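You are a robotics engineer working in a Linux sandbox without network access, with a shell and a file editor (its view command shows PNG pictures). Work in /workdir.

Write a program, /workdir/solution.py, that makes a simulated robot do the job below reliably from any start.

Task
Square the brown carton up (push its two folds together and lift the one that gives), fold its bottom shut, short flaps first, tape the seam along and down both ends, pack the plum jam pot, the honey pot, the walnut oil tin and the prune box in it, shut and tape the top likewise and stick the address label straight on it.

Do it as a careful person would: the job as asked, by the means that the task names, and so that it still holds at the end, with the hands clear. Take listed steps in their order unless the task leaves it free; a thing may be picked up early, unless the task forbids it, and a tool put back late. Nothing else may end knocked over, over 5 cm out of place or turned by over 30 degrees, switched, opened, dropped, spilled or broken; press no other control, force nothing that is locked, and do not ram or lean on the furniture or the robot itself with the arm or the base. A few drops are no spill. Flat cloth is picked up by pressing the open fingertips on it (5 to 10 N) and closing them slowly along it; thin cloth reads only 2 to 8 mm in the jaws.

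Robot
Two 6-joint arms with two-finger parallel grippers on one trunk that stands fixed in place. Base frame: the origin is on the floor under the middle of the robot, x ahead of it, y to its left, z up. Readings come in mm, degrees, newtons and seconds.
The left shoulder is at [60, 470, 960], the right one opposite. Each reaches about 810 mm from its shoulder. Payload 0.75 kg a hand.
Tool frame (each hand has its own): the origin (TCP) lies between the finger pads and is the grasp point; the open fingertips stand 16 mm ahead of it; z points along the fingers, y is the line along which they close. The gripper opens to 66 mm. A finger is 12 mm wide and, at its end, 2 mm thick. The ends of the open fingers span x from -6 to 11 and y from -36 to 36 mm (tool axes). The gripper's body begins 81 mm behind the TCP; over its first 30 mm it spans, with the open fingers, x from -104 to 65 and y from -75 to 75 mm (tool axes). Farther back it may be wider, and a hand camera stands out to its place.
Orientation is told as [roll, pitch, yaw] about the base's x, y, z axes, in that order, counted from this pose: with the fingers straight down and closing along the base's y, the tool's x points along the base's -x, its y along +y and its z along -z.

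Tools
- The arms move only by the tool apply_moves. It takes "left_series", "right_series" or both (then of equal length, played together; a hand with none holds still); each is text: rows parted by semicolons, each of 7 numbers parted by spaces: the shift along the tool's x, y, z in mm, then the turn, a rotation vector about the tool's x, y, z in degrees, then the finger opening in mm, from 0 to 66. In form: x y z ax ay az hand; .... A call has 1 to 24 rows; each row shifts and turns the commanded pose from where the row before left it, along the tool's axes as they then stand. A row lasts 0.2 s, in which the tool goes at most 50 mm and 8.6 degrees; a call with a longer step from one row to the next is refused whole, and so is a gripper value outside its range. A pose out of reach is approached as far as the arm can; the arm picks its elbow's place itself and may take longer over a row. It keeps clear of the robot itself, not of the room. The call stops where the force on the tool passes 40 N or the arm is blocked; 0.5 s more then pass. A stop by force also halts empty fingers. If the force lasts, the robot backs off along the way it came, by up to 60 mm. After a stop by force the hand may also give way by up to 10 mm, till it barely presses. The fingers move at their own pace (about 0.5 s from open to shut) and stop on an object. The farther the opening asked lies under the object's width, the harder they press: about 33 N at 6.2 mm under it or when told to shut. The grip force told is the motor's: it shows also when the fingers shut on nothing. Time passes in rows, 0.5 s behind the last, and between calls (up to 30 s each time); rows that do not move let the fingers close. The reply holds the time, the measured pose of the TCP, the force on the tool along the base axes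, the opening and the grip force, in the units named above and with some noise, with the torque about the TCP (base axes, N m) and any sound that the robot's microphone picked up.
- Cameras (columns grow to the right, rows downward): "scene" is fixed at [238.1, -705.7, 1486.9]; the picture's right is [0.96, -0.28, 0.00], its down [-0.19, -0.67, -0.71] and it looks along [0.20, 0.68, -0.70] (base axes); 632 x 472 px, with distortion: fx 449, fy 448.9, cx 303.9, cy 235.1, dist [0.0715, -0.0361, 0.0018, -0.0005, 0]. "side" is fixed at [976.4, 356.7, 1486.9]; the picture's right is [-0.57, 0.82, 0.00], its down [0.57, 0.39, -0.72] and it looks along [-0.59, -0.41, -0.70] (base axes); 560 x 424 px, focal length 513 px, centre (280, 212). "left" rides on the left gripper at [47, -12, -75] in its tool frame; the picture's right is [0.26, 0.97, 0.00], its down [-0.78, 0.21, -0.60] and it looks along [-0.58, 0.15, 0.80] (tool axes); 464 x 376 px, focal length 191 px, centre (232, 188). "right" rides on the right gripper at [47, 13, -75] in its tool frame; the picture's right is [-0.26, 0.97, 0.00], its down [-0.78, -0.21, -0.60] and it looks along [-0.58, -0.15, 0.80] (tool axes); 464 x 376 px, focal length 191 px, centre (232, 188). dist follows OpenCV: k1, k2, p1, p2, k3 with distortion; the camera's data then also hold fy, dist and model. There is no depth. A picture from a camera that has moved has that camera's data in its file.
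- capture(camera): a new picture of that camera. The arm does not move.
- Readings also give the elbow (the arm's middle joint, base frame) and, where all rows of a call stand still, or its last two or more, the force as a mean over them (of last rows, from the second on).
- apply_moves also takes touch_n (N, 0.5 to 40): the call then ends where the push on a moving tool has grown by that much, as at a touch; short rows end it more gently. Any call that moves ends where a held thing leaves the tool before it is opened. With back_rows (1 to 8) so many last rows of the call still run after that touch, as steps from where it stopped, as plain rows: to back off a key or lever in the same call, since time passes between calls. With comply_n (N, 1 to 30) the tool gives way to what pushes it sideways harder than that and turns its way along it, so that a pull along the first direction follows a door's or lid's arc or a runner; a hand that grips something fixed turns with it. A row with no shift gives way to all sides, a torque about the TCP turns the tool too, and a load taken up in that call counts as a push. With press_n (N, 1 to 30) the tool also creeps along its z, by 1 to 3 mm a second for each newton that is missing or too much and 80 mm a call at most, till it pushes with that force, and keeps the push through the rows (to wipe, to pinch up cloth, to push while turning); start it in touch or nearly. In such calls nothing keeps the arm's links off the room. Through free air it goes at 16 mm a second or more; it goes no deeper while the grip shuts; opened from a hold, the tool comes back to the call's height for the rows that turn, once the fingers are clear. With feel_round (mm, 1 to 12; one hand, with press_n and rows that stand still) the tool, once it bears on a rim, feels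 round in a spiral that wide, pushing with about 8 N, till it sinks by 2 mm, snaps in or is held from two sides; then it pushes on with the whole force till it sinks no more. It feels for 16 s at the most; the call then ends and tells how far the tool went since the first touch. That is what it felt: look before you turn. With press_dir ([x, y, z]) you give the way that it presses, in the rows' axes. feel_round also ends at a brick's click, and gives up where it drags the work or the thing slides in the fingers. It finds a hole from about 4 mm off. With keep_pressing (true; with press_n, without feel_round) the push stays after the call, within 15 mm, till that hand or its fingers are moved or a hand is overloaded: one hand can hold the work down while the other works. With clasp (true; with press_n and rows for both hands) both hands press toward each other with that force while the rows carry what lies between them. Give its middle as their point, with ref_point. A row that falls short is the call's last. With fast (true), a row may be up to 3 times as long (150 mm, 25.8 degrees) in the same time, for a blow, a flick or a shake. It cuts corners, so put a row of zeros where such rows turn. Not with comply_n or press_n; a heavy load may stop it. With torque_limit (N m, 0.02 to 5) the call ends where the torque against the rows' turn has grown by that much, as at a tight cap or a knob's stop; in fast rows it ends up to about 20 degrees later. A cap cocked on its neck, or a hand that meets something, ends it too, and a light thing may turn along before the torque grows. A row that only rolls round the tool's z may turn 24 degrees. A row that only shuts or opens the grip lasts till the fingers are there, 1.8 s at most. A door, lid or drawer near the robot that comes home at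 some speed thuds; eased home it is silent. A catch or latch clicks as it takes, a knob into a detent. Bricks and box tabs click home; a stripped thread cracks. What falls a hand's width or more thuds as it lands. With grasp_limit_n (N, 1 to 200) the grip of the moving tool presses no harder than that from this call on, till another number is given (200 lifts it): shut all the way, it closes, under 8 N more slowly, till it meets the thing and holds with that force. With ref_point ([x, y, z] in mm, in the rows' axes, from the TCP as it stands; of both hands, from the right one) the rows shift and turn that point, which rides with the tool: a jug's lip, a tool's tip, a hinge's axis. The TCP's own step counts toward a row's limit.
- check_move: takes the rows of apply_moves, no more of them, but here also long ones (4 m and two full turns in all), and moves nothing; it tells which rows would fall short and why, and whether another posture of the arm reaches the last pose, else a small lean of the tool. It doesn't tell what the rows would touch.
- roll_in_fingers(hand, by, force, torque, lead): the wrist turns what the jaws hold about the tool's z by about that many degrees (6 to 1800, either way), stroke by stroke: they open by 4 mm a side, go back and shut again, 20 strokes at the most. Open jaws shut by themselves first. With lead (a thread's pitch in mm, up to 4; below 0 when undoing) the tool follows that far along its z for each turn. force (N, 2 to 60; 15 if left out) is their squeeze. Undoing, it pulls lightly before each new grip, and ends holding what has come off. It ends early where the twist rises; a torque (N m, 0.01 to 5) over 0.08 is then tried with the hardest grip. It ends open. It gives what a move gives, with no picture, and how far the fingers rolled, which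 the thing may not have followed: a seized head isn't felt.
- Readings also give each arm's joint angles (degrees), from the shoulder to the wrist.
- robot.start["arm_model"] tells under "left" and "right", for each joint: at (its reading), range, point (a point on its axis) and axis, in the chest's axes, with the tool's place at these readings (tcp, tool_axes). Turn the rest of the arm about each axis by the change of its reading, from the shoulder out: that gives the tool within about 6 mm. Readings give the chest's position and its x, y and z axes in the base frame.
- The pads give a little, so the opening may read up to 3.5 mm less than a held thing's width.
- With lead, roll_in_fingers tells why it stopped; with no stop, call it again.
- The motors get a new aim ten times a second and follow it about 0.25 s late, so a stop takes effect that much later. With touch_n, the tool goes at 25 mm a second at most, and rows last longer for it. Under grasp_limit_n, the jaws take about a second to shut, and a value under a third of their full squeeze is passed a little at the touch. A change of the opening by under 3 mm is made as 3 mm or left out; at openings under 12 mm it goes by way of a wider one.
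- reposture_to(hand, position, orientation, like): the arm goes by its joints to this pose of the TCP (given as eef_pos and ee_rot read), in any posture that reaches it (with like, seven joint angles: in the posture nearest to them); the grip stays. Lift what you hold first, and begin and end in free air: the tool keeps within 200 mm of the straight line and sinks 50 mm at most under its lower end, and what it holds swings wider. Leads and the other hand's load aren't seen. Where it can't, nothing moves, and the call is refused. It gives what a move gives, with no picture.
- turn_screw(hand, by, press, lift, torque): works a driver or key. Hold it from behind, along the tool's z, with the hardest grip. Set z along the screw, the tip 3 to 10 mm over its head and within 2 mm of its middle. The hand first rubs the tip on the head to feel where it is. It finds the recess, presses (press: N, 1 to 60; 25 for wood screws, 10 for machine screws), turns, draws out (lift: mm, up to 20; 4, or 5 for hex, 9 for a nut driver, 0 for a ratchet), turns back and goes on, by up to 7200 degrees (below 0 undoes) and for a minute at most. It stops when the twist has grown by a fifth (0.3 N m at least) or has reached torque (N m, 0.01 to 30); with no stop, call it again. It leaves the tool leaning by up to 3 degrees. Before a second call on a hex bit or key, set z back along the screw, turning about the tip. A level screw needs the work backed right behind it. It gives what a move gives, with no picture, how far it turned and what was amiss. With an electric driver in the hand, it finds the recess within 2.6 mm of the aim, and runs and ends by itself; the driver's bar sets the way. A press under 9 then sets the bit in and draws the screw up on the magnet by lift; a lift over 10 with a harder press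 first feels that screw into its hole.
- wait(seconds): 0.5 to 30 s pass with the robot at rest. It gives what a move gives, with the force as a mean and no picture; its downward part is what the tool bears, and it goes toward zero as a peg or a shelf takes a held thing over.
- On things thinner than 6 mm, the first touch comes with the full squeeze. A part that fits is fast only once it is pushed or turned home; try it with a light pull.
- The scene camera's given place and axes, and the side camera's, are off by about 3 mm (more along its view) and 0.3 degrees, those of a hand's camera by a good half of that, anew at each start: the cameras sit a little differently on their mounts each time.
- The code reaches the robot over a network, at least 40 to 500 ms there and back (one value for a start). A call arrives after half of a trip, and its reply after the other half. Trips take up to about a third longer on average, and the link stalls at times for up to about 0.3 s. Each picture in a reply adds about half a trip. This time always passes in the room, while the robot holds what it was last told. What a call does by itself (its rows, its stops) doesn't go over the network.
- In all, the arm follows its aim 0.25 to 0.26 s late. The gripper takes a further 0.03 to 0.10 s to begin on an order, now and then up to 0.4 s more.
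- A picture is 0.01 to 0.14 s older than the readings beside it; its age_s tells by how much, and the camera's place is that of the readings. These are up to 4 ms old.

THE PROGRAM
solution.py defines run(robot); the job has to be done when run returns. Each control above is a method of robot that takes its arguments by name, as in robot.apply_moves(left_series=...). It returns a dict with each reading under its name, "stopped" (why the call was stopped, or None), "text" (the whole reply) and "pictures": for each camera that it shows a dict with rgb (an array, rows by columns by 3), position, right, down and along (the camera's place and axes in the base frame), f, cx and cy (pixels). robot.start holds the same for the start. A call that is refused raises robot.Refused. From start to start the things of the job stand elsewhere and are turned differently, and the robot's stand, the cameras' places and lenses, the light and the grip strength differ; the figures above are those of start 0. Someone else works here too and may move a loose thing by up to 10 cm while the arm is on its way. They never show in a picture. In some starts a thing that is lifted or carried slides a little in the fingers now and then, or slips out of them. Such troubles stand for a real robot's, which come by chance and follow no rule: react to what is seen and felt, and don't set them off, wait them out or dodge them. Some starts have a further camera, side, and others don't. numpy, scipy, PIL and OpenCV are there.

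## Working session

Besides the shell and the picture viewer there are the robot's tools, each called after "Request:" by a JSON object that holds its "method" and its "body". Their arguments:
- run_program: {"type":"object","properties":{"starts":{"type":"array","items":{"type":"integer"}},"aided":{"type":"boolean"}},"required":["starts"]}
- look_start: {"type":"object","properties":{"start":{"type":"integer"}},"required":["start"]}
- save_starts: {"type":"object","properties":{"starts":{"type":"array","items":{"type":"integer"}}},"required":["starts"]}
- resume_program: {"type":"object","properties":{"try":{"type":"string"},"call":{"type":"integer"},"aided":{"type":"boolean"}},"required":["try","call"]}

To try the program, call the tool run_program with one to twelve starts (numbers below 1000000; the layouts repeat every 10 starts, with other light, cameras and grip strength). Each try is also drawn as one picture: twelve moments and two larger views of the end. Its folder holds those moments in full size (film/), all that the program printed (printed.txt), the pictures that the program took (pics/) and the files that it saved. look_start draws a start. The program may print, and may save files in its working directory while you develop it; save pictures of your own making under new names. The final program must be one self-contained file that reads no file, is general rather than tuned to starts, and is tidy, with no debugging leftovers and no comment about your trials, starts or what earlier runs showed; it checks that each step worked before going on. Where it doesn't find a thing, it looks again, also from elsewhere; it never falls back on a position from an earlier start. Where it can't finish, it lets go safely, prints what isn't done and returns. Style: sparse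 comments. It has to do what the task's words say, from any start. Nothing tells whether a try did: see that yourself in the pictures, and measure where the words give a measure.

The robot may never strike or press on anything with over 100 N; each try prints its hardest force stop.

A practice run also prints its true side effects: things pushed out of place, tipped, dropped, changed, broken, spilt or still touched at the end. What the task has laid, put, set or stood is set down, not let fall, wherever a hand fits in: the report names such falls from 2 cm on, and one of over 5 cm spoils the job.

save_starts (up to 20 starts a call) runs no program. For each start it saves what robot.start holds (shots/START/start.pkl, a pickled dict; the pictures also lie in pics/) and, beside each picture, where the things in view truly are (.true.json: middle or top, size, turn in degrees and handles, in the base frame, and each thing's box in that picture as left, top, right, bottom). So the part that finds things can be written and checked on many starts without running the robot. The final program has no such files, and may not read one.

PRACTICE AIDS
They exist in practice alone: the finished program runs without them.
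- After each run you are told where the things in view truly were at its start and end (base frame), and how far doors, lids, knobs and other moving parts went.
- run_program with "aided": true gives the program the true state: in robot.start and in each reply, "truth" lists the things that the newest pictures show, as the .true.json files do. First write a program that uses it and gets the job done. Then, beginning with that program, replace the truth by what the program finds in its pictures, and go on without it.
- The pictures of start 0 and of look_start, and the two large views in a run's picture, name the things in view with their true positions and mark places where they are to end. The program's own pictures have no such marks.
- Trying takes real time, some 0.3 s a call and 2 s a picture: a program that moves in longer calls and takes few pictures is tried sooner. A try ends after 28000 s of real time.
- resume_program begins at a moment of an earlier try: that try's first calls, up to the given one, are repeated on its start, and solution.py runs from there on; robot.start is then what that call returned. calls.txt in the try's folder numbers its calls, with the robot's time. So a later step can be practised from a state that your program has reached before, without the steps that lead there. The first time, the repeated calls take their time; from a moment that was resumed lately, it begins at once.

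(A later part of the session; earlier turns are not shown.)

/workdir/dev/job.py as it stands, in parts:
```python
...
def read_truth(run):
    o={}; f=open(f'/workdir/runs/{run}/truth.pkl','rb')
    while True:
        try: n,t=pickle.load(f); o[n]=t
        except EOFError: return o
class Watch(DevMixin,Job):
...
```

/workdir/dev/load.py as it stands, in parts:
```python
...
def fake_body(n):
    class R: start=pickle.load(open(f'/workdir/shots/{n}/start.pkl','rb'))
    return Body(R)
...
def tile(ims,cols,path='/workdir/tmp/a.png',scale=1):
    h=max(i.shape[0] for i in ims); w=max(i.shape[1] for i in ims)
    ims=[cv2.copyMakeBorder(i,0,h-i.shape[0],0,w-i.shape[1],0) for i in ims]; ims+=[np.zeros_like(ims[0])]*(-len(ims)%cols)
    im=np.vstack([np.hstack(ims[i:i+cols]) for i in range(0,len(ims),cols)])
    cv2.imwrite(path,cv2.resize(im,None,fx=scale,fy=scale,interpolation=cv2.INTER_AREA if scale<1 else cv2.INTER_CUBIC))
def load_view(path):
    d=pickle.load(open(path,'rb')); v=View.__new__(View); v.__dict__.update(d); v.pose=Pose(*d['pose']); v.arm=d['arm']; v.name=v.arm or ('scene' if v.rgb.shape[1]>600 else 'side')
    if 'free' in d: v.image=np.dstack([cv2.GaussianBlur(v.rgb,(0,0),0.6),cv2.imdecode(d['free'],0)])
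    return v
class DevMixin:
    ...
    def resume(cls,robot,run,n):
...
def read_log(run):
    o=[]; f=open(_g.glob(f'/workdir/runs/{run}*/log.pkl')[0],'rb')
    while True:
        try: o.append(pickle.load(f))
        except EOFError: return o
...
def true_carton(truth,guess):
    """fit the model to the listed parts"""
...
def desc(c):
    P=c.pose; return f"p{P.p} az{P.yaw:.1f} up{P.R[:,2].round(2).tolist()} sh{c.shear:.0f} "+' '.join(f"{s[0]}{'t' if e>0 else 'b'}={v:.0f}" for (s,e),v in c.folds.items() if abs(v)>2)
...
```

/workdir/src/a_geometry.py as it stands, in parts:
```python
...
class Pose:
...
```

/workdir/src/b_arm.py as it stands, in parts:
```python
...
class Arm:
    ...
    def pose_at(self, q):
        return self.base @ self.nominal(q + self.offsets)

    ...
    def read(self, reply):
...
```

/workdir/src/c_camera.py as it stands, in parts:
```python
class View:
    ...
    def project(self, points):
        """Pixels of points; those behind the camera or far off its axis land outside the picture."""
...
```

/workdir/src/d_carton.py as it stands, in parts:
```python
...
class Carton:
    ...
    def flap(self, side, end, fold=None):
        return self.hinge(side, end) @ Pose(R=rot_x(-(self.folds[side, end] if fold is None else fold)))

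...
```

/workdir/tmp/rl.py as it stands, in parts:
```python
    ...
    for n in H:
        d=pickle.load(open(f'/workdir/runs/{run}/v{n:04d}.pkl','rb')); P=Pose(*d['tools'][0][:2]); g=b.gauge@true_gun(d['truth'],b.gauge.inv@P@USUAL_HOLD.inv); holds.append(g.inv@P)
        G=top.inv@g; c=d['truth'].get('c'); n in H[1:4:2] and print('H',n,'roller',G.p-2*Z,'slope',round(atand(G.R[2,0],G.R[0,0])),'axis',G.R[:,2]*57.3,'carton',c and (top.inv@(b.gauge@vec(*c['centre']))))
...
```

```bash
cd /workdir; cat > tmp/pl.py <<'E'
exec(open('/workdir/dev/load.py').read())
I=lambda v:' '.join(f'{x:5.1f}' for x in v)
for run in sys.argv[1:]:
    L=[l for l in open(f'/workdir/runs/{run}/dev.txt') if l.startswith('L') and 'open_sleeve' in l]; a,c=[int(l.split()[0][1:]) for l in L[:2]]
    f=sorted(_g.glob(f'/workdir/runs/{run}/state_*.pkl'),key=lambda f:int(f.split('_')[-1][:-4])); b=Watch.resume(None,run,int(f[1].split('_')[-1][:-4])); A=b.left; T=read_truth(run); g=b.carton.but(b.gauge.inv@b.carton.pose)
    print(run); k=0
    for n,t,st,arms in read_log(run+'/../'+run):
        if a<=n<=c and n in T:
            q,aq,F,_,w=arms[0]; P=b.gauge.inv@A.pose_at(q); g=true_carton(T[n],g); Fl=g.flap('front',BOTTOM); x=Fl.inv@(P@TIP)
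            if x[1]<20 and not (25<g.shear and n<c-12): print(n,'tip',I(x),'z',I((P@TIP)[2:]),'F',I(F),'w',w,'q',q.round().astype(int),desc(g)[:90])
E
python tmp/pl.py 086_start41 086_start43 086_start48 086_start47| cut -c1-190
```

```text
086_start41
143 tip  64.1   7.3  58.9 z 759.7 F  -3.7  12.2   6.2 w 0.0 q [ 73  52  76 120 -47  22] p[466.7 -47.  752.2] az90.0 up[1.0, 0.0, -0.05] sh3 bb=-46
144 tip  64.7   3.7  48.3 z 750.3 F  -3.6  12.4   5.9 w 0.0 q [ 73  54  76 112 -47  29] p[466.8 -47.4 751.1] az90.1 up[1.0, 0.0, -0.03] sh4 bb=-47
145 tip  64.9   4.4  48.3 z 750.6 F  -2.5  12.3   6.1 w 0.0 q [ 74  54  76 112 -48  29] p[466.7 -47.6 751. ] az90.1 up[1.0, 0.0, -0.02] sh4 bb=-47
146 tip  63.0   2.8  47.6 z 744.7 F  -5.0  10.0  17.7 w 0.0 q [ 74  55  76 111 -48  30] p[466.4 -47.9 750. ] az90.2 up[1.0, 0.0, 0.0] sh5 bb=-49
147 tip  63.2   2.6  47.7 z 744.7 F  -4.4  10.2  17.1 w 0.0 q [ 74  55  76 111 -48  30] p[466.5 -47.9 750. ] az90.1 up[1.0, 0.0, 0.0] sh5 bb=-49
148 tip  63.4   3.2  47.6 z 745.2 F  -4.8   9.2  17.8 w 0.0 q [ 74  55  76 111 -48  30] p[466.6 -47.  758.2] az90.1 up[1.0, 0.0, -0.0] sh11 bb=-50
149 tip  63.7   3.3  47.9 z 745.2 F  -3.9  10.2  16.4 w 0.0 q [ 74  55  76 111 -48  30] p[466.9 -43.8 769.2] az90.1 up[1.0, 0.0, -0.0] sh20 bb=-50
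157 tip  63.7   3.2  47.9 z 745.2 F  -2.6   5.6  15.6 w 0.0 q [ 73  55  76 111 -48  30] p[467.3  55.3 813. ] az90.3 up[1.0, 0.01, -0.0] sh112 bb=-51 rb=-4
158 tip  63.9   3.2  48.0 z 745.2 F  -3.3   6.6  15.6 w 0.0 q [ 73  55  76 111 -48  31] p[467.5  65.1 808.2] az90.4 up[1.0, 0.01, -0.0] sh121 bb=-51 rb=-17
159 tip  63.8   3.4  48.0 z 745.2 F  -3.0   7.2  15.6 w 0.0 q [ 73  55  76 111 -48  31] p[467.6  65.7 807.8] az90.3 up[1.0, 0.01, -0.0] sh121 bb=-51 rb=-18
160 tip  63.6   3.3  48.3 z 745.2 F  -1.4   5.2  14.4 w 0.0 q [ 73  55  76 111 -48  30] p[466.9   1.2 814.9] az90.4 up[1.0, 0.01, 0.01] sh70 bb=-51 rb=-5
161 tip  63.1   9.4  42.4 z 757.8 F   3.7 -13.8 -10.4 w 13.9 q [ 73  53  77 111 -48  29] p[463.9   2.2 818.2] az90.4 up[1.0, 0.01, -0.04] sh70 bb=-48 rb=-5
162 tip  63.4   9.2  42.7 z 766.3 F   1.9  -2.3  -8.1 w 13.9 q [ 73  50  77 121 -47  20] p[458.6   6.1 819.9] az90.9 up[1.0, 0.02, -0.1] sh68 ft=4 bb=-44 rb=-5
163 tip  64.2   8.5  43.1 z 780.5 F   6.3  -0.5 -12.0 w 13.5 q [ 71  48  74 135 -50   7] p[451.2  10.6 824.6] az92.3 up[0.99, 0.04, -0.16] sh66 ft=5 fb=3 bb=-40 rb=-5
164 tip  63.5   7.5  43.0 z 793.7 F  14.3 -16.3 -11.7 w 12.9 q [ 71  45  75 142 -53   3] p[439.2  18.8 829.8] az94.1 up[0.97, 0.07, -0.23] sh64 ft=6 fb=4 bb=-35 rb=-5
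165 tip  28.1   8.7  80.7 z 808.4 F   4.2 -12.8  -5.3 w 14.1 q [ 72  32  97 138 -44  10] p[447.5  24.5 832.3] az91.1 up[0.97, 0.03, -0.24] sh56 ft=6 bb=-36 rb=-5
086_start43
141 tip  69.5  12.0  59.9 z 760.1 F  -3.2  11.7   5.1 w 0.0 q [ 73  52  74 120 -45  18] p[466.9 -43.4 749. ] az90.5 up[1.0, 0.01, -0.04] sh2 bb=-48
142 tip  69.6   3.7  48.3 z 749.5 F   0.5   2.0   3.6 w 0.0 q [ 73  55  74 112 -45  26] p[467.  -43.4 748.8] az90.5 up[1.0, 0.01, -0.02] sh3 bb=-48
143 tip  64.6   1.9  48.8 z 745.0 F   3.6 -10.5  -6.6 w 0.0 q [ 73  55  75 111 -45  26] p[467.1 -43.5 748.7] az90.6 up[1.0, 0.01, -0.01] sh4 bb=-49
144 tip  66.0   1.7  48.2 z 743.8 F  -2.7   7.5  15.0 w 0.0 q [ 73  56  74 110 -45  27] p[467.  -43.6 749. ] az90.6 up[1.0, 0.01, 0.0] sh4 bb=-50
145 tip  65.7   1.7  48.2 z 743.8 F  -4.2   8.0  15.1 w 0.0 q [ 73  56  74 110 -45  27] p[467.  -43.5 753. ] az90.5 up[1.0, 0.01, 0.0] sh7 bb=-50
146 tip  65.7   0.3  48.5 z 742.7 F  -2.6   7.6  16.1 w 0.0 q [ 73  56  74 110 -45  27] p[467.  -42.4 759.9] az90.5 up[1.0, 0.01, -0.0] sh12 bb=-50
147 tip  66.0   1.3  48.4 z 743.2 F  -3.2   5.6  15.1 w 0.0 q [ 73  56  74 110 -45  27] p[467.1 -39.9 769.2] az90.5 up[1.0, 0.01, -0.0] sh20 bb=-50
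155 tip  66.5   2.3  48.4 z 744.2 F  -1.4   5.8  13.8 w 0.0 q [ 73  56  74 110 -45  27] p[467.1  55.9 813.6] az90.0 up[1.0, -0.0, -0.01] sh112 bb=-51 rb=-5
156 tip  66.6   2.3  48.5 z 744.2 F  -1.0   4.6  13.6 w 0.0 q [ 73  56  74 110 -45  28] p[467.1  65.4 809. ] az90.0 up[1.0, 0.0, -0.01] sh120 bb=-51 rb=-16
157 tip  66.6   2.2  48.5 z 744.2 F  -2.1   5.4  14.0 w 0.0 q [ 73  56  74 110 -45  28] p[467.2  65.4 808.9] az90.0 up[1.0, 0.0, -0.01] sh120 bb=-51 rb=-16
158 tip  66.2   1.3  48.8 z 743.2 F  -1.9   3.7  12.4 w 0.0 q [ 73  56  74 110 -45  27] p[466.8   1.5 814. ] az90.0 up[1.0, 0.0, -0.0] sh70 bb=-51 rb=-4
159 tip  65.4   6.9  43.2 z 755.4 F   4.4 -14.2 -10.5 w 14.0 q [ 73  54  75 112 -45  25] p[464.6   2.4 816.6] az90.2 up[1.0, 0.0, -0.04] sh68 bb=-48 rb=-4
160 tip  66.0   7.1  43.4 z 764.9 F   2.8  -2.4  -9.3 w 13.7 q [ 72  51  75 121 -46  16] p[460.5   5.7 817.3] az90.5 up[1.0, 0.01, -0.09] sh66 ft=4 fb=2 bb=-45 rb=-4
161 tip  66.1   6.3  43.0 z 779.7 F   7.2  -1.6 -12.0 w 13.7 q [ 71  49  73 135 -49   5] p[451.6  10.8 823.9] az92.4 up[0.99, 0.04, -0.16] sh64 ft=6 fb=4 bb=-40 rb=-4
162 tip  66.0   6.8  43.1 z 792.0 F   9.6  -1.2 -12.1 w 13.3 q [ 71  46  74 142 -52   0] p[439.7  20.5 828. ] az94.5 up[0.97, 0.08, -0.22] sh62 ft=6 fb=4 bb=-36 rb=-4
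163 tip  65.1   6.1  43.1 z 818.6 F  10.2 -16.4  -0.5 w 12.9 q [ 71  32  95 137 -42   8] p[422.   48.4 835. ] az92.2 up[0.93, 0.05, -0.36] sh45 ft=6 fb=-7 bb=-32 rb=-4
086_start48
144 tip  68.6   9.1  59.7 z 759.8 F  -4.8  11.6   5.2 w 0.0 q [ 72  52  74 125 -47  20] p[467.5 -47.7 750.5] az90.3 up[1.0, 0.01, -0.04] sh2 bb=-46
145 tip  71.2   2.9  46.8 z 752.6 F  -1.5   6.6   4.8 w 0.0 q [ 72  55  74 116 -48  27] p[467.5 -47.8 750.4] az90.3 up[1.0, 0.01, -0.04] sh2 bb=-46
146 tip  70.2   2.4  47.4 z 749.2 F  -1.3   4.0   3.7 w 0.0 q [ 72  56  74 116 -48  27] p[467.5 -47.9 749.7] az90.3 up[1.0, 0.01, -0.03] sh3 bb=-47
147 tip  68.2   0.4  48.4 z 742.3 F  -3.8  11.4  17.9 w 0.0 q [ 72  56  74 116 -48  27] p[467.2 -48.1 749.2] az90.5 up[1.0, 0.01, 0.0] sh4 bb=-49
148 tip  68.0   0.3  48.6 z 742.3 F  -3.7   9.5  16.1 w 0.0 q [ 72  56  74 116 -48  28] p[467.3 -48.2 751.1] az90.4 up[1.0, 0.01, 0.0] sh6 bb=-49
149 tip  68.8   1.1  48.4 z 743.1 F  -2.9   7.4  15.8 w 0.0 q [ 72  56  73 116 -48  28] p[467.2 -48.3 759.1] az90.2 up[1.0, 0.0, 0.0] sh12 bb=-49
150 tip  68.5   1.1  48.2 z 743.0 F  -1.7   6.1  15.2 w 0.0 q [ 72  56  73 116 -48  28] p[466.9 -46.5 768.5] az90.1 up[1.0, 0.0, -0.0] sh19 bb=-50
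158 tip  68.6   1.1  48.5 z 743.1 F  -1.6   3.5  14.7 w 0.0 q [ 72  56  73 116 -48  28] p[467.   51.7 813.4] az90.3 up[1.0, 0.01, -0.0] sh112 bb=-51 rb=-6
159 tip  68.7   1.3  48.6 z 743.1 F  -1.4   3.6  14.0 w 0.0 q [ 72  56  73 116 -48  29] p[467.   61.5 808.6] az90.3 up[1.0, 0.01, -0.0] sh120 bb=-51 rb=-18
160 tip  68.7   1.4  48.6 z 743.1 F  -2.3   3.3  13.4 w 0.0 q [ 72  56  73 116 -48  29] p[467.   61.6 808.5] az90.3 up[1.0, 0.01, -0.0] sh120 bb=-51 rb=-18
161 tip  68.7   1.3  48.7 z 743.1 F  -0.4   3.9  13.8 w 0.0 q [ 72  56  73 116 -48  28] p[467.3  -3.6 813.5] az90.3 up[1.0, 0.0, 0.0] sh68 bb=-50 rb=-6
162 tip  68.0   6.7  43.8 z 755.6 F   4.6 -14.7 -10.0 w 14.0 q [ 72  54  75 117 -48  27] p[464.2  -1.  816.2] az90.6 up[1.0, 0.01, -0.04] sh67 bb=-48 rb=-6
163 tip  68.4   6.5  44.0 z 764.2 F   3.9  -4.0  -9.5 w 13.8 q [ 72  52  74 126 -48  18] p[460.4   1.6 817. ] az91.1 up[1.0, 0.02, -0.09] sh65 ft=4 bb=-44 rb=-6
164 tip  68.1   6.4  43.7 z 779.7 F   6.7  -0.3 -11.7 w 13.4 q [ 70  49  72 140 -51   6] p[451.6   7.  823.1] az93.0 up[0.99, 0.05, -0.16] sh63 ft=6 fb=4 bb=-39 rb=-6
165 tip  68.4   6.2  43.8 z 792.4 F  14.5 -15.3 -12.5 w 12.8 q [ 70  47  72 147 -54   2] p[441.9  14.4 827.4] az95.1 up[0.97, 0.09, -0.22] sh60 ft=6 fb=4 bb=-35 rb=-6
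166 tip  23.6  13.4  91.1 z 807.5 F   3.8 -13.7  -5.4 w 14.0 q [ 71  33  95 143 -45   9] p[452.   15.3 829.7] az91.6 up[0.98, 0.03, -0.21] sh57 ft=6 bb=-38 rb=-6
086_start47
143 tip  64.8  10.1  58.6 z 760.6 F  -4.6  12.0   5.9 w 0.0 q [ 72  52  76 123 -48  18] p[468.4 -47.  750.5] az90.8 up[1.0, 0.01, -0.04] sh2 bb=-47
144 tip  67.2   3.7  47.7 z 749.6 F  -3.5  12.2   5.8 w 0.0 q [ 73  55  75 114 -48  25] p[468.4 -47.1 749.7] az90.9 up[1.0, 0.02, -0.02] sh3 bb=-48
145 tip  66.4   3.2  47.2 z 749.2 F   1.1  -2.0  -1.8 w 0.0 q [ 73  55  75 114 -48  25] p[468.4 -47.2 749.7] az90.9 up[1.0, 0.02, -0.02] sh3 bb=-48
146 tip  65.6   2.1  47.1 z 744.0 F  -3.6   7.0  16.0 w 0.0 q [ 73  56  75 113 -48  26] p[468.2 -47.4 749.3] az91.0 up[1.0, 0.02, 0.0] sh4 bb=-49
147 tip  65.5   1.8  47.1 z 744.0 F  -2.8   7.4  15.0 w 0.0 q [ 73  56  75 113 -48  26] p[468.2 -47.5 750.7] az90.9 up[1.0, 0.02, -0.0] sh5 bb=-49
148 tip  65.4   1.7  47.1 z 744.0 F  -2.8   7.0  16.2 w 0.0 q [ 73  56  75 113 -48  26] p[468.2 -46.5 757.7] az91.0 up[1.0, 0.02, -0.0] sh11 bb=-50
149 tip  65.1   2.4  46.7 z 744.2 F  -1.6   6.1  15.7 w 0.0 q [ 72  56  75 113 -48  26] p[468.8 -43.2 769.1] az91.0 up[1.0, 0.02, 0.0] sh20 bb=-51
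157 tip  65.2   2.0  47.2 z 743.9 F  -1.5   5.5  15.6 w 0.0 q [ 72  56  75 113 -48  26] p[467.4  56.7 812.7] az91.3 up[1.0, 0.02, -0.0] sh113 bb=-51 rb=-5
158 tip  65.1   2.1  47.2 z 744.0 F  -1.6   6.1  15.1 w 0.0 q [ 72  56  75 113 -48  27] p[467.3  65.8 808. ] az91.3 up[1.0, 0.02, -0.0] sh121 bb=-51 rb=-17
159 tip  65.3   2.1  47.4 z 744.0 F  -1.6   5.0  14.5 w 0.0 q [ 72  56  75 113 -48  27] p[467.5  66.2 808. ] az91.3 up[1.0, 0.02, -0.0] sh121 bb=-51 rb=-17
160 tip  65.7   2.5  47.2 z 744.4 F  -1.8   3.9  15.5 w 0.0 q [ 72  56  75 113 -48  26] p[468.5   1.6 814.4] az91.2 up[1.0, 0.02, 0.0] sh70 bb=-50 rb=-5
161 tip  65.3   7.6  42.6 z 757.0 F   5.4 -14.7 -10.4 w 14.0 q [ 72  54  76 114 -48  25] p[466.4   3.  817.5] az91.3 up[1.0, 0.02, -0.04] sh69 bb=-47 rb=-5
162 tip  65.7   8.0  42.6 z 766.5 F   3.3  -5.6  -8.7 w 13.8 q [ 72  51  76 124 -48  17] p[461.6   5.9 819.7] az91.7 up[0.99, 0.03, -0.1] sh68 ft=4 bb=-44 rb=-5
163 tip  65.3   6.8  42.2 z 779.4 F   6.1   2.1 -11.7 w 13.5 q [ 70  48  75 137 -50   4] p[453.2  12.2 823.9] az93.2 up[0.99, 0.05, -0.16] sh65 ft=5 fb=4 bb=-39 rb=-5
164 tip  65.2   6.3  42.5 z 792.9 F  10.2  -1.8 -12.4 w 13.0 q [ 70  46  74 144 -54   0] p[442.9  18.6 829.4] az95.3 up[0.97, 0.09, -0.23] sh63 ft=6 fb=4 bb=-34 rb=-5
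165 tip  65.2   7.3  42.6 z 818.9 F  10.5 -17.4  -1.5 w 12.7 q [ 70  31  96 139 -44   8] p[424.4  47.9 834.3] az92.7 up[0.93, 0.06, -0.36] sh45 ft=5 fb=-7 bb=-32 rb=-5
```

```bash
cd /workdir; cat > tmp/pl2.py <<'E'
exec(open('/workdir/dev/load.py').read())
I=lambda v:' '.join(f'{x:5.1f}' for x in v)
for run in sys.argv[1:]:
    L=[l for l in open(f'/workdir/runs/{run}/dev.txt') if l.startswith('L') and 'open_sleeve' in l]; a,c=[int(l.split()[0][1:]) for l in L[:2]]
    b=fake_body(0)
    for A,(o,p,R,mp,mR) in zip(b.arms,pickle.load(open(f'/workdir/runs/{run}/arms.pkl','rb'))): A.offsets,A.base=o,Pose(p,R)
    A=b.left; print(run); rows=[]
    for n,t,st,arms in read_log(run+'/../'+run):
        if a<=n<=c:
            q,aq,F,_,w=arms[0]; P=A.pose_at(q)@TIP; Q=A.pose_at(aq)@TIP
            if P[2]<800: rows.append(f"{n} tip {I(P)} aim {I(Q)} F {I(F)} q {q.round().astype(int)} R {I(b.right.pose_at(arms[1][0])@TIP)} FR {I(arms[1][2])}")
    print('\n'.join(rows[1:8]+rows[-8:]))
E
python tmp/pl2.py 079_start3 079_start1 086_start43| cut -c1-170
```

```text
079_start3
139 tip 359.8 -40.7 771.1 aim 361.1 -42.1 774.1 F  -3.3  11.1   4.8 q [ 74  50  76 118 -45  20] R 392.8 -183.2 789.9 FR   0.1   0.0   0.0
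140 tip 372.9 -39.1 757.9 aim 373.7 -41.5 761.8 F  -3.4  10.0   5.0 q [ 72  53  75 116 -44  21] R 392.5 -183.2 789.7 FR  -0.7  -0.4   1.1
141 tip 373.7 -39.7 758.2 aim 373.7 -42.0 762.5 F  -3.5  10.7   4.4 q [ 72  53  75 115 -44  22] R 392.5 -183.2 789.7 FR  -0.7   0.4   1.5
142 tip 370.8 -34.7 741.5 aim 373.7 -42.0 756.5 F  -3.2   3.7  15.2 q [ 72  54  75 116 -44  22] R 392.5 -183.2 789.7 FR  -1.0  -0.3   0.4
143 tip 370.8 -34.7 741.5 aim 373.7 -42.0 756.5 F  -3.0   3.8  15.9 q [ 72  54  75 116 -44  22] R 394.1 -182.3 798.4 FR   0.3   3.2  -8.5
144 tip 370.9 -35.2 741.6 aim 373.7 -42.0 756.5 F  -1.6   3.4  14.4 q [ 72  54  75 116 -44  22] R 394.3 -179.2 815.4 FR   1.4   6.4  -9.8
145 tip 370.9 -36.1 742.1 aim 373.7 -42.0 756.5 F  -1.3   3.6  13.5 q [ 72  54  75 116 -44  22] R 395.3 -173.7 835.8 FR   1.6   7.4 -10.3
152 tip 370.7 -38.2 744.1 aim 373.7 -42.0 756.5 F  -1.5   1.7  14.2 q [ 72  54  75 116 -44  22] R 405.0 -11.7 934.1 FR  -9.3 -15.5  -8.0
153 tip 370.7 -38.2 744.1 aim 373.7 -42.0 756.5 F  -1.8   3.6  14.3 q [ 72  54  75 116 -44  22] R 404.4  18.7 925.7 FR  -9.2 -18.7  -5.2
154 tip 370.8 -38.2 744.1 aim 373.7 -42.0 756.5 F  -1.3   3.9  15.6 q [ 72  54  75 116 -44  23] R 404.9  37.5 916.9 FR -11.8 -23.6  -4.5
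155 tip 370.9 -37.9 744.2 aim 373.7 -42.0 756.5 F  -1.5   4.7  14.7 q [ 72  54  75 116 -44  23] R 404.9  37.6 916.8 FR -10.0 -24.2  -4.8
156 tip 370.6 -37.9 743.1 aim 373.7 -42.0 756.5 F  -0.9   0.9  13.5 q [ 72  54  75 116 -44  22] R 398.2 -90.0 922.2 FR   8.2  15.3  -8.1
157 tip 370.7 -37.2 758.0 aim 373.2 -39.9 765.0 F   3.2  -8.1  -7.6 q [ 72  52  76 116 -44  21] R 400.8 -91.7 927.9 FR   5.5   9.0  -4.8
158 tip 361.6 -37.1 770.8 aim 361.7 -40.0 775.6 F   4.6 -13.2  -8.6 q [ 73  50  77 120 -45  17] R 400.8 -91.7 927.9 FR   5.1   8.6  -4.7
159 tip 339.0 -39.2 790.9 aim 339.6 -42.0 795.9 F   3.7 -10.4  -7.9 q [ 74  46  77 128 -47  11] R 400.8 -91.7 928.8 FR   4.8   7.8  -4.1
079_start1
139 tip 358.9 -38.8 773.2 aim 361.1 -40.1 777.0 F  -3.9  12.2   5.6 q [ 74  50  76 121 -49  19] R 392.6 -183.4 789.3 FR   0.9   1.9   3.2
140 tip 372.4 -38.4 761.7 aim 373.7 -39.7 765.4 F  -3.0   9.8   5.3 q [ 73  52  75 119 -48  21] R 392.6 -183.4 789.3 FR  -0.7   0.9   2.9
141 tip 372.8 -39.0 762.2 aim 373.5 -39.7 765.6 F  -3.8   9.5   3.3 q [ 73  52  75 119 -48  21] R 392.6 -183.4 789.3 FR   0.1   1.6   2.6
142 tip 369.2 -34.1 743.2 aim 373.5 -39.7 759.6 F  -2.9  11.4  15.0 q [ 73  54  74 120 -48  21] R 392.1 -182.7 789.4 FR   0.6   0.9   2.7
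143 tip 369.1 -34.3 742.5 aim 373.5 -39.7 759.6 F  -3.0   9.5  14.1 q [ 73  54  74 120 -48  21] R 393.8 -182.0 799.2 FR  -1.2   1.9  -9.3
144 tip 369.1 -34.3 742.5 aim 373.5 -39.7 759.6 F  -2.1   9.4  14.0 q [ 73  54  74 120 -48  21] R 394.3 -179.2 814.8 FR  -2.1   1.8  -8.5
145 tip 369.2 -33.9 742.6 aim 373.5 -39.7 759.6 F  -1.7   7.3  13.0 q [ 73  54  74 120 -48  21] R 396.7 -173.5 835.8 FR   0.3   2.8  -8.5
152 tip 369.4 -36.2 745.2 aim 373.5 -39.7 759.6 F  -0.1   0.4  13.1 q [ 73  54  74 119 -48  21] R 406.8 -12.5 937.5 FR -10.0 -16.9  -7.8
153 tip 370.3 -35.7 745.2 aim 373.5 -39.7 759.6 F   0.1   2.1  14.0 q [ 73  54  74 119 -48  21] R 406.4  17.8 929.2 FR -10.1 -20.5  -6.5
154 tip 371.9 -34.5 745.0 aim 373.5 -39.7 759.6 F  -0.3   2.3  12.9 q [ 73  54  74 119 -48  22] R 406.9  35.5 921.8 FR -10.7 -24.0  -6.1
155 tip 371.9 -34.5 745.0 aim 373.5 -39.7 759.6 F  -0.7   2.2  13.7 q [ 73  54  74 119 -48  22] R 406.7  36.4 921.6 FR  -9.8 -22.9  -5.3
156 tip 371.7 -34.2 744.0 aim 373.5 -39.7 759.6 F   1.2   1.5  12.8 q [ 73  54  74 119 -48  21] R 399.2 -90.0 924.3 FR  10.3  16.4  -9.4
157 tip 370.4 -35.1 760.7 aim 372.6 -38.5 768.1 F   4.4 -10.9  -9.6 q [ 73  52  75 120 -49  20] R 402.4 -92.1 931.6 FR   5.8   8.5  -3.7
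158 tip 361.5 -36.0 774.6 aim 361.2 -38.8 778.8 F   5.0 -15.1  -8.9 q [ 73  50  75 124 -49  16] R 402.5 -92.1 932.5 FR   5.7   7.7  -4.1
159 tip 338.3 -38.6 792.9 aim 338.9 -41.3 799.0 F   1.2  -5.3  -8.4 q [ 75  47  76 131 -52  12] R 402.2 -92.5 931.8 FR   5.6   8.1  -3.9
086_start43
141 tip 359.7 -42.7 760.2 aim 360.0 -44.0 764.3 F  -3.2  11.7   5.1 q [ 73  52  74 120 -45  18] R 391.3 -184.1 787.3 FR   0.4   1.5  -3.8
142 tip 370.9 -42.9 749.5 aim 371.0 -43.0 753.6 F   0.5   2.0   3.6 q [ 73  55  74 112 -45  26] R 391.8 -184.7 787.3 FR   1.5   1.1  -3.3
143 tip 370.5 -38.0 745.1 aim 370.5 -41.9 753.9 F   3.6 -10.5  -6.6 q [ 73  55  75 111 -45  26] R 391.8 -184.7 787.3 FR   0.8   1.6  -2.9
144 tip 371.1 -39.5 743.8 aim 370.5 -41.9 747.9 F  -2.7   7.5  15.0 q [ 73  56  74 110 -45  27] R 391.8 -184.7 787.3 FR   0.4  -0.1  -3.2
145 tip 371.1 -39.5 743.8 aim 370.5 -41.9 747.9 F  -4.2   8.0  15.1 q [ 73  56  74 110 -45  27] R 391.5 -184.1 795.7 FR   2.9   6.3  -9.2
146 tip 370.9 -39.5 742.7 aim 370.5 -41.9 747.9 F  -2.6   7.6  16.1 q [ 73  56  74 110 -45  27] R 391.3 -181.4 809.7 FR  -0.5   1.6  -9.3
147 tip 371.0 -40.0 743.2 aim 370.5 -41.9 747.9 F  -3.2   5.6  15.1 q [ 73  56  74 110 -45  27] R 391.3 -176.5 828.2 FR   1.3   6.0 -11.4
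155 tip 370.4 -42.5 744.3 aim 370.5 -41.9 747.9 F  -1.4   5.8  13.8 q [ 73  56  74 110 -45  27] R 393.9  18.9 917.9 FR  -7.8 -16.9  -3.0
156 tip 370.4 -42.5 744.3 aim 370.5 -41.9 747.9 F  -1.0   4.6  13.6 q [ 73  56  74 110 -45  28] R 394.2  37.4 908.4 FR  -8.0 -20.8  -1.7
157 tip 370.4 -42.5 744.3 aim 370.5 -41.9 747.9 F  -2.1   5.4  14.0 q [ 73  56  74 110 -45  28] R 393.9  37.7 908.3 FR  -7.5 -21.3  -2.2
158 tip 370.3 -42.1 743.3 aim 370.5 -41.9 747.9 F  -1.9   3.7  12.4 q [ 73  56  74 110 -45  27] R 391.1 -89.8 918.5 FR   7.7  13.2  -6.0
159 tip 371.5 -38.8 755.5 aim 370.4 -41.4 762.1 F   4.4 -14.2 -10.5 q [ 73  54  75 112 -45  25] R 391.1 -90.6 922.3 FR   2.2   4.2  -6.4
160 tip 365.0 -33.9 764.9 aim 358.4 -41.4 772.1 F   2.8  -2.4  -9.3 q [ 72  51  75 121 -46  16] R 391.2 -90.5 924.0 FR   0.9   2.7  -2.7
161 tip 354.6 -31.1 779.8 aim 333.8 -46.5 791.0 F   7.2  -1.6 -12.0 q [ 71  49  73 135 -49   5] R 389.7 -88.3 932.1 FR  -4.0  -3.6   2.5
162 tip 341.9 -21.2 792.1 aim 310.2 -44.0 804.0 F   9.6  -1.2 -12.1 q [ 71  46  74 142 -52   0] R 386.9 -84.9 936.4 FR  -7.1  -5.6   6.5
```

```bash
cd /workdir; sed -n '/MARK 0/,$p' runs/086_start48/dev.txt | grep -v "^      p\[" | cut -c1-175 | sed -n 14,200p
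```

```text
MARK - make_square 188
L193 take_flap:38 q0.44/0.44 n108 err[0.5, -0.7, -0.5] yaw0.7 tilt1 sh-0.6 {'rb': 6} worst9 BAD
   grip198 take_flap:41 l w2.8
L211 squeeze:159 q0.44/0.44 n96 err[0.7, 0.9, 1.3] yaw0.4 tilt1 sh-0.6 {'rb': 6} worst11 BAD
L233 make_square:172 q0.52 n154 err[-1.9, -0.7, 0.2] yaw0.0 tilt0 sh1.2 {'rb': 6} worst8 
MARK 1 square the carton up real757 cpu33 234
L242 fold_short_flaps:74 q0.50 n137 err[-0.6, 0.5, 0.1] yaw0.0 tilt0 sh0.1 {'rb': 6} worst8 
L257 fold_short_flaps:79 q0.50 n144 err[-0.5, 0.8, 0.1] yaw-0.0 tilt0 sh0.4  worst4 
MARK - fold_long_flaps 258
   grip259 approach:99 r w0.0
   grip266 approach:99 l w0.0
L273 fold_first_flap:112 q0.55 n108 err[0.0, 1.4, 0.1] yaw0.0 tilt0 sh-0.6  worst3 
L290 fold_first_flap:116 q0.53 n80 err[-0.0, 2.2, 0.3] yaw-0.1 tilt0 sh0.0 {'lb': -6, 'rb': -5} worst9 
L299 fold_first_flap:121 q0.59 n127 err[0.1, 1.0, 0.2] yaw-0.0 tilt0 sh-0.3  worst2 
L320 fold_second_flap:130 q0.54 n127 err[0.1, -0.1, 0.5] yaw0.4 tilt0 sh-0.7 {'bt': -8} worst12 BAD
L332 hold_seam:143 q0.54 n133 err[-0.0, 1.1, 0.3] yaw-0.2 tilt0 sh-0.7  worst2 
MARK 2 shut the bottom real1067 cpu38 333
MARK - take_gun 333
S337 find:117 tape gun [650.1  79.5 769. ] 88 err[0.9, -2.5, 0.0] yaw0.2
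S342 close_in:131 tape gun [648.  81. 769.] 87 err[-1.2, -1.1, 0.0] yaw-0.5
   grip347 take_gun:53 l w22.4
MARK - run_tape 349
H353 tape_near_end:83 [187.   32.5   1.9] g-52.2 w21.8 roller[-146.7  -35.5  -40.4] TRUE [183.5  32.8   2.8] [  0.3 -53.4  -0.4] roller[-146.   -38.   -36.2]
  >> 357 None ['heard: rip']
  >> 359 None ['heard: rip']
  >> 361 None ['heard: rip']
H364 tape_near_end:88 [189.8  32.9   3.6] g-50.7 w22.4 roller[-112.3    2.4    7.8] TRUE [186.8  33.5   5.6] [ -0.7 -51.6   3.6] roller[-121.4    2.5    8.4]
  >> 368 None ['heard: rip']
H370 tape_near_end:91 [190.3  31.5   3.3] g-49.7 w21.8 roller[-75.    5.1  12. ] TRUE [187.4  32.8   5.2] [  1.6 -51.   -0.2] roller[-75.2   1.7  14.4]
  >> 372 None ['heard: rip']
  >> 373 None ['heard: rip']
  >> 374 None ['heard: rip']
  >> 375 None ['heard: rip']
  >> 376 None ['heard: rip']
  >> 377 None ['heard: rip']
   grip378 approach:99 r w0.0
L383 tape_far_end:97 q0.48 n96 err[0.2, 0.8, 0.2] yaw-0.2 tilt0 sh-0.5 {'ft': -5} worst8 
H384 tape_far_end:98 [189.7  32.6   3.8] g-47.7 w21.8 roller[87.8  6.7 10.6] TRUE [186.8  32.5   5.1] [  1.6 -49.3   1.3] roller[83.   2.2 14.5]
  >> 389 None ['heard: rip']
  >> 393 None ['heard: rip']
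  >> 394 None ['heard: rip']
  >> 396 None ['heard: rip']
H398 tape_far_end:104 [182.3  31.6   5.4] g-18.8 w24.8 roller[130.3  89.6 -14.3] TRUE [189.7  32.9   5.3] [  3.  -44.2 -11.8] roller[125.2   7.4 -56.7]
  >> 399 None ['heard: snap']
MARK - return_gun 400
H401 return_gun:115 [183.2  32.5   2.9] g-16.6 w24.8 roller[175.2   5.8  57.7] TRUE [189.1  32.5   4.7] [  2.9 -43.9 -11.3] roller[210.2 -81.7  45.6]
S411 return_gun:123 tape gun [638.8  76.4 769. ] 92 err[1.6, -2.0, 0.0] yaw0.1
L422 come_to_ends:52 q0.54 n93 err[0.0, 0.7, 0.1] yaw-0.0 tilt0 sh-0.6  worst2 
TAPED422 True [[0.6, 0.74], [0.52, 0.72], [0.42, 0.63], [0.65], [0.79]]
MARK 3 tape the bottom real1462 cpu42 423
MARK - roll_over 423
L429 come_to_ends:52 q0.54 n91 err[0.2, 0.8, 0.1] yaw0.1 tilt0 sh-1.1  worst3 
   bear436 roll_over:86 232
L440 roll_over:87 q0.59 n98 err[-0.9, -0.1, -0.8] yaw0.1 tilt0 sh-1.4  worst4 
   bear441 roll_over:92 229
   bear443 roll_over:92 228
   bear444 roll_over:92 233
   bear445 roll_over:97 233
   bear446 roll_over:99 238
   bear447 unclasp:63 275
   bear448 unclasp:64 349
L452 roll_over:101 q0.50 n92 err[-0.7, -0.7, 0.1] yaw-0.4 tilt0 sh-0.6  worst3 
MARK 4 turn the carton over real1576 cpu43 453
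L463 spread:56 q0.51 n75 err[-0.0, 0.1, 0.1] yaw0.2 tilt0 sh0.5  worst2 
L478 spread:61 q0.50 n72 err[-0.2, 0.4, 0.2] yaw0.2 tilt0 sh0.4  worst2 
L487 spread:56 q0.46 n98 err[-0.9, -1.3, 0.2] yaw0.3 tilt0 sh0.4  worst3 
L502 spread:61 q0.49 n119 err[-1.1, -1.3, 0.1] yaw-0.3 tilt0 sh0.5  worst4 
MARK - pack 503
S507 close_in:131 plum jam pot [377.3 251.  740. ] 0 err[0.3, 0.4, 0.0] yaw0.0
   grip513 pack:55 l w51.2
L519 lower_in:32 q0.54 n175 err[-0.5, -0.2, 0.1] yaw0.1 tilt0 sh0.3  worst2 
   MOVED 529 plum jam pot [423.0, 2.0, 947.0] [422.0, 3.0, 774.0] 0
L532 pack:70 q0.54 n167 err[-0.2, -0.9, 0.2] yaw0.3 tilt0 sh0.5  worst3 
MARK - pack 533
S537 close_in:131 honey pot [382.  348.1 740. ] 0 err[0.1, -0.5, 0.0] yaw0.0
   grip543 pack:55 l w50.6
L549 lower_in:32 q0.55 n179 err[0.2, -1.0, 0.2] yaw0.3 tilt0 sh0.3  worst3 
   MOVED 559 honey pot [358.0, 55.0, 948.0] [355.0, 58.0, 774.0] 0
L562 pack:70 q0.53 n170 err[-0.0, -1.6, 0.1] yaw0.5 tilt0 sh0.4  worst4 
MARK - pack 563
S567 close_in:131 walnut oil tin [472.1 250.3 740. ] 125 err[0.1, -0.4, 0.0] yaw-0.1
   grip573 pack:55 l w41.2
L580 lower_in:32 q0.52 n169 err[-0.1, -0.2, 0.1] yaw-0.0 tilt0 sh0.1  worst3 
   MOVED 590 walnut oil tin [431.0, 81.0, 947.0] [427.0, 85.0, 777.0] 0
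L593 pack:70 q0.52 n162 err[-0.5, -0.0, 0.1] yaw0.1 tilt0 sh-0.0  worst3 
MARK - pack 594
S598 close_in:131 prune box [576.2 293.2 740. ] 106 err[0.2, -1.6, 0.0] yaw0.4
   grip604 pack:55 l w44.4
L610 lower_in:32 q0.51 n169 err[-0.6, -0.1, 0.1] yaw-0.1 tilt0 sh0.1  worst4 
   MOVED 621 prune box [345.0, -20.0, 937.0] [343.0, -19.0, 767.0] 0
L624 pack:70 q0.51 n159 err[-0.4, 0.7, 0.1] yaw-0.2 tilt0 sh-0.5  worst4 
MARK 5 pack the goods real2072 cpu49 625
L633 fold_short_flaps:74 q0.48 n95 err[-0.3, 0.5, 0.1] yaw-0.2 tilt0 sh0.4  worst5 
L650 fold_short_flaps:79 q0.54 n130 err[-0.6, 0.6, 0.1] yaw-0.2 tilt0 sh-0.2  worst4 
MARK - fold_long_flaps 651
   grip652 approach:99 r w0.0
   grip658 approach:99 l w0.0
L665 fold_first_flap:112 q0.56 n93 err[-0.7, 1.1, 0.1] yaw-0.2 tilt0 sh0.3  worst3 
L682 fold_first_flap:116 q0.55 n69 err[-0.9, 1.4, 0.2] yaw-0.4 tilt0 sh-0.1 {'lt': -6, 'rt': -5} worst8 
L691 fold_first_flap:121 q0.54 n101 err[-0.1, 0.6, 0.2] yaw0.1 tilt0 sh-0.2  worst1 
L712 fold_second_flap:130 q0.54 n121 err[-0.7, -0.9, 0.2] yaw0.2 tilt0 sh0.1  worst2 
L724 hold_seam:143 q0.53 n119 err[-0.8, -1.0, 0.3] yaw0.2 tilt0 sh-0.2  worst2 
MARK 6 shut the top real2487 cpu54 725
MARK - take_gun 725
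S729 find:117 tape gun [639.1  77.  769. ] 92 err[1.9, -1.3, 0.0] yaw0.3
S734 close_in:131 tape gun [637.8  76.7 769. ] 91 err[0.6, -1.6, 0.0] yaw-0.2
   grip739 take_gun:53 l w22.4
MARK - run_tape 740
H745 tape_near_end:83 [184.3  33.6   2.7] g-52.5 w21.6 roller[-147.8  -36.5  -39.5] TRUE [181.7  32.4   2.8] [  6.7 -54.1  -3.1] roller[-150.2  -45.   -35.4]
  >> 750 None ['heard: rip']
  >> 752 None ['heard: rip']
  >> 754 None ['heard: rip']
  >> 756 None ['heard: rip']
H757 tape_near_end:88 [186.   30.5   3.9] g-51.2 w21.8 roller[-114.7    0.5   10.2] TRUE [183.9  33.5   5.8] [ -2.8 -51.7   3.3] roller[-117.7    3.1   11.1]
  >> 762 None ['heard: rip']
H763 tape_near_end:91 [186.4  31.3   3.3] g-50.7 w21.8 roller[-72.2   1.9  12.3] TRUE [184.   32.4   5.4] [  0.5 -51.5   0.4] roller[-72.9   1.2  14.4]
  >> 765 None ['heard: rip']
  >> 766 None ['heard: rip']
  >> 767 None ['heard: rip']
  >> 768 None ['heard: rip']
  >> 769 None ['heard: rip']
   grip771 approach:99 r w0.0
L776 tape_far_end:97 q0.48 n83 err[-0.8, -0.4, 0.3] yaw-0.1 tilt0 sh-1.2  worst3 
H777 tape_far_end:98 [192.4  33.7  -3.3] g-42.7 w22.0 roller[85.7 20.6  5.2] TRUE [184.5  32.9   4.3] [  2.9 -50.2   2.7] roller[76.4  1.9 14.4]
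  >> 781 None ['heard: rip']
  >> 782 None ['heard: rip']
  >> 787 None ['heard: snap']
  >> 788 None ['heard: rip']
H791 tape_far_end:104 [188.2  34.   -0.9] g-34.9 w23.2 roller[55.6 35.9 -3.4] TRUE [184.   34.1   4.7] [  3.2 -44.3   5.9] roller[48.2  8.9 13.9]
  >> 792 None ['heard: rip']
  >> 793 None ['heard: snap']
MARK - return_gun 793
H794 return_gun:115 [184.9  32.    4.4] g-40.5 w22.4 roller[178.  -10.8  62.1] TRUE [183.3  33.1   4.3] [  1.  -40.3  -2.7] roller[185.6 -11.   57.8]
S803 return_gun:123 tape gun [636.5  81.4 769. ] 95 err[2.0, -3.0, 0.0] yaw0.2
L813 come_to_ends:52 q0.44/0.57 n102 err[-0.3, -1.8, 0.1] yaw-0.0 tilt0 sh-0.4  worst3 
L820 come_to_ends:52 q0.66 n96 err[-0.6, -0.7, 0.1] yaw0.2 tilt0 sh-0.4  worst2 
TAPED820 False [[0.65, 0.72, 0.77, 0.63], [0.44, 0.69, 0.72], [0.67, 0.68], [0.02], [0.76]]
MARK - press_seam 821
L825 press_seam:137 q0.63 n95 err[-0.9, -0.7, 0.1] yaw0.4 tilt0 sh-0.3  worst2 
MARK - take_gun 830
S833 find:117 tape gun [638.1  82.8 769. ] 96 err[3.7, -1.6, 0.0] yaw0.8
S836 close_in:131 tape gun [635.4  83.3 769. ] 95 err[1.0, -1.1, 0.0] yaw-0.4
   grip841 take_gun:53 l w22.4
MARK - run_tape 842
H846 tape_near_end:83 [182.8  33.6   1.9] g-54.2 w21.6 roller[-148.4  -40.1  -37.2] TRUE [180.4  33.3   3.1] [ -5.8 -52.8   3.2] roller[-150.   -30.8  -37.1]
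MARK - return_gun 847
H848 return_gun:115 [183.8  33.5   2. ] g-53.2 w21.6 roller[-148.9  -38.4  -38.2] TRUE [180.9  32.6   1.4] [  3.8 -54.6  -1.7] roller[-150.9  -45.1  -34. ]
  >> 849 stopped in row 3 (left hand): the force on the tool passed its limit a []
  >> 851 stopped in row 3 (left hand): the force on the tool passed its limit a []
FAILED tape the top at 852: Failure('the left arm was stopped on its way')   File "/workdir/dev/job.py", line 126, in main
    try: step()
         ~~~~^^
  File "/workdir/src/i_tape.py", line 152, in tape
    self.return_gun()
    ~~~~~~~~~~~~~~~^^
  File "/workdir/dev/job.py", line 95, in f
    r=getattr(Job,name)(s,*a,**k)
  File "/workdir/src/i_tape.py", line 119, in return_gun
    self.travel(left, [place + 120 * Z, place], wrist=1)
    ~~~~~~~~~~~^^^^^^^^^^^^^^^^^^^^^^^^^^^^^^^^^^^^^^^^^
  File "/workdir/src/e_travel.py", line 92, in travel
    raise Failure(f'the {arm.name} arm was stopped on its way')
```

```bash
cd /workdir; ls runs/086_start43 | tail -22 | tr '\n' ' '; python - <<'E'
exec(open('/workdir/dev/load.py').read())
ims=[]
for run,ns in (('086_start43',range(160,182)),):
    b=fake_body(0)
    for n in ns:
        p=f'/workdir/runs/{run}/v{n:04d}.pkl'
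        if not os.path.exists(p): continue
        v=load_view(p); d=pickle.load(open(p,'rb')); T=Pose(*d['tools'][0][:2]); uv=v.project((T@TIP)[None])[0]; h=50 if v.name!='left' else 80
        im=cv2.getRectSubPix(v.rgb[:,:,::-1].copy(),(2*h,2*h),tuple(map(float,uv))); im=cv2.resize(im,(370,370),interpolation=cv2.INTER_CUBIC); cv2.putText(im,f'{n} {v.name}',(5,15),0,0.5,(0,255,255)); ims.append(im)
tile(ims,4)
E
```

```text
v0102.pkl v0103.pkl v0114.pkl v0115.pkl v0116.pkl v0117.pkl v0122.pkl v0123.pkl v0124.pkl v0125.pkl v0133.pkl v0134.pkl v0135.pkl v0136.pkl v0164.pkl v0165.pkl v0166.pkl v0167.pkl v0170.pkl v0171.pkl v0172.pkl v0173.pkl 
```

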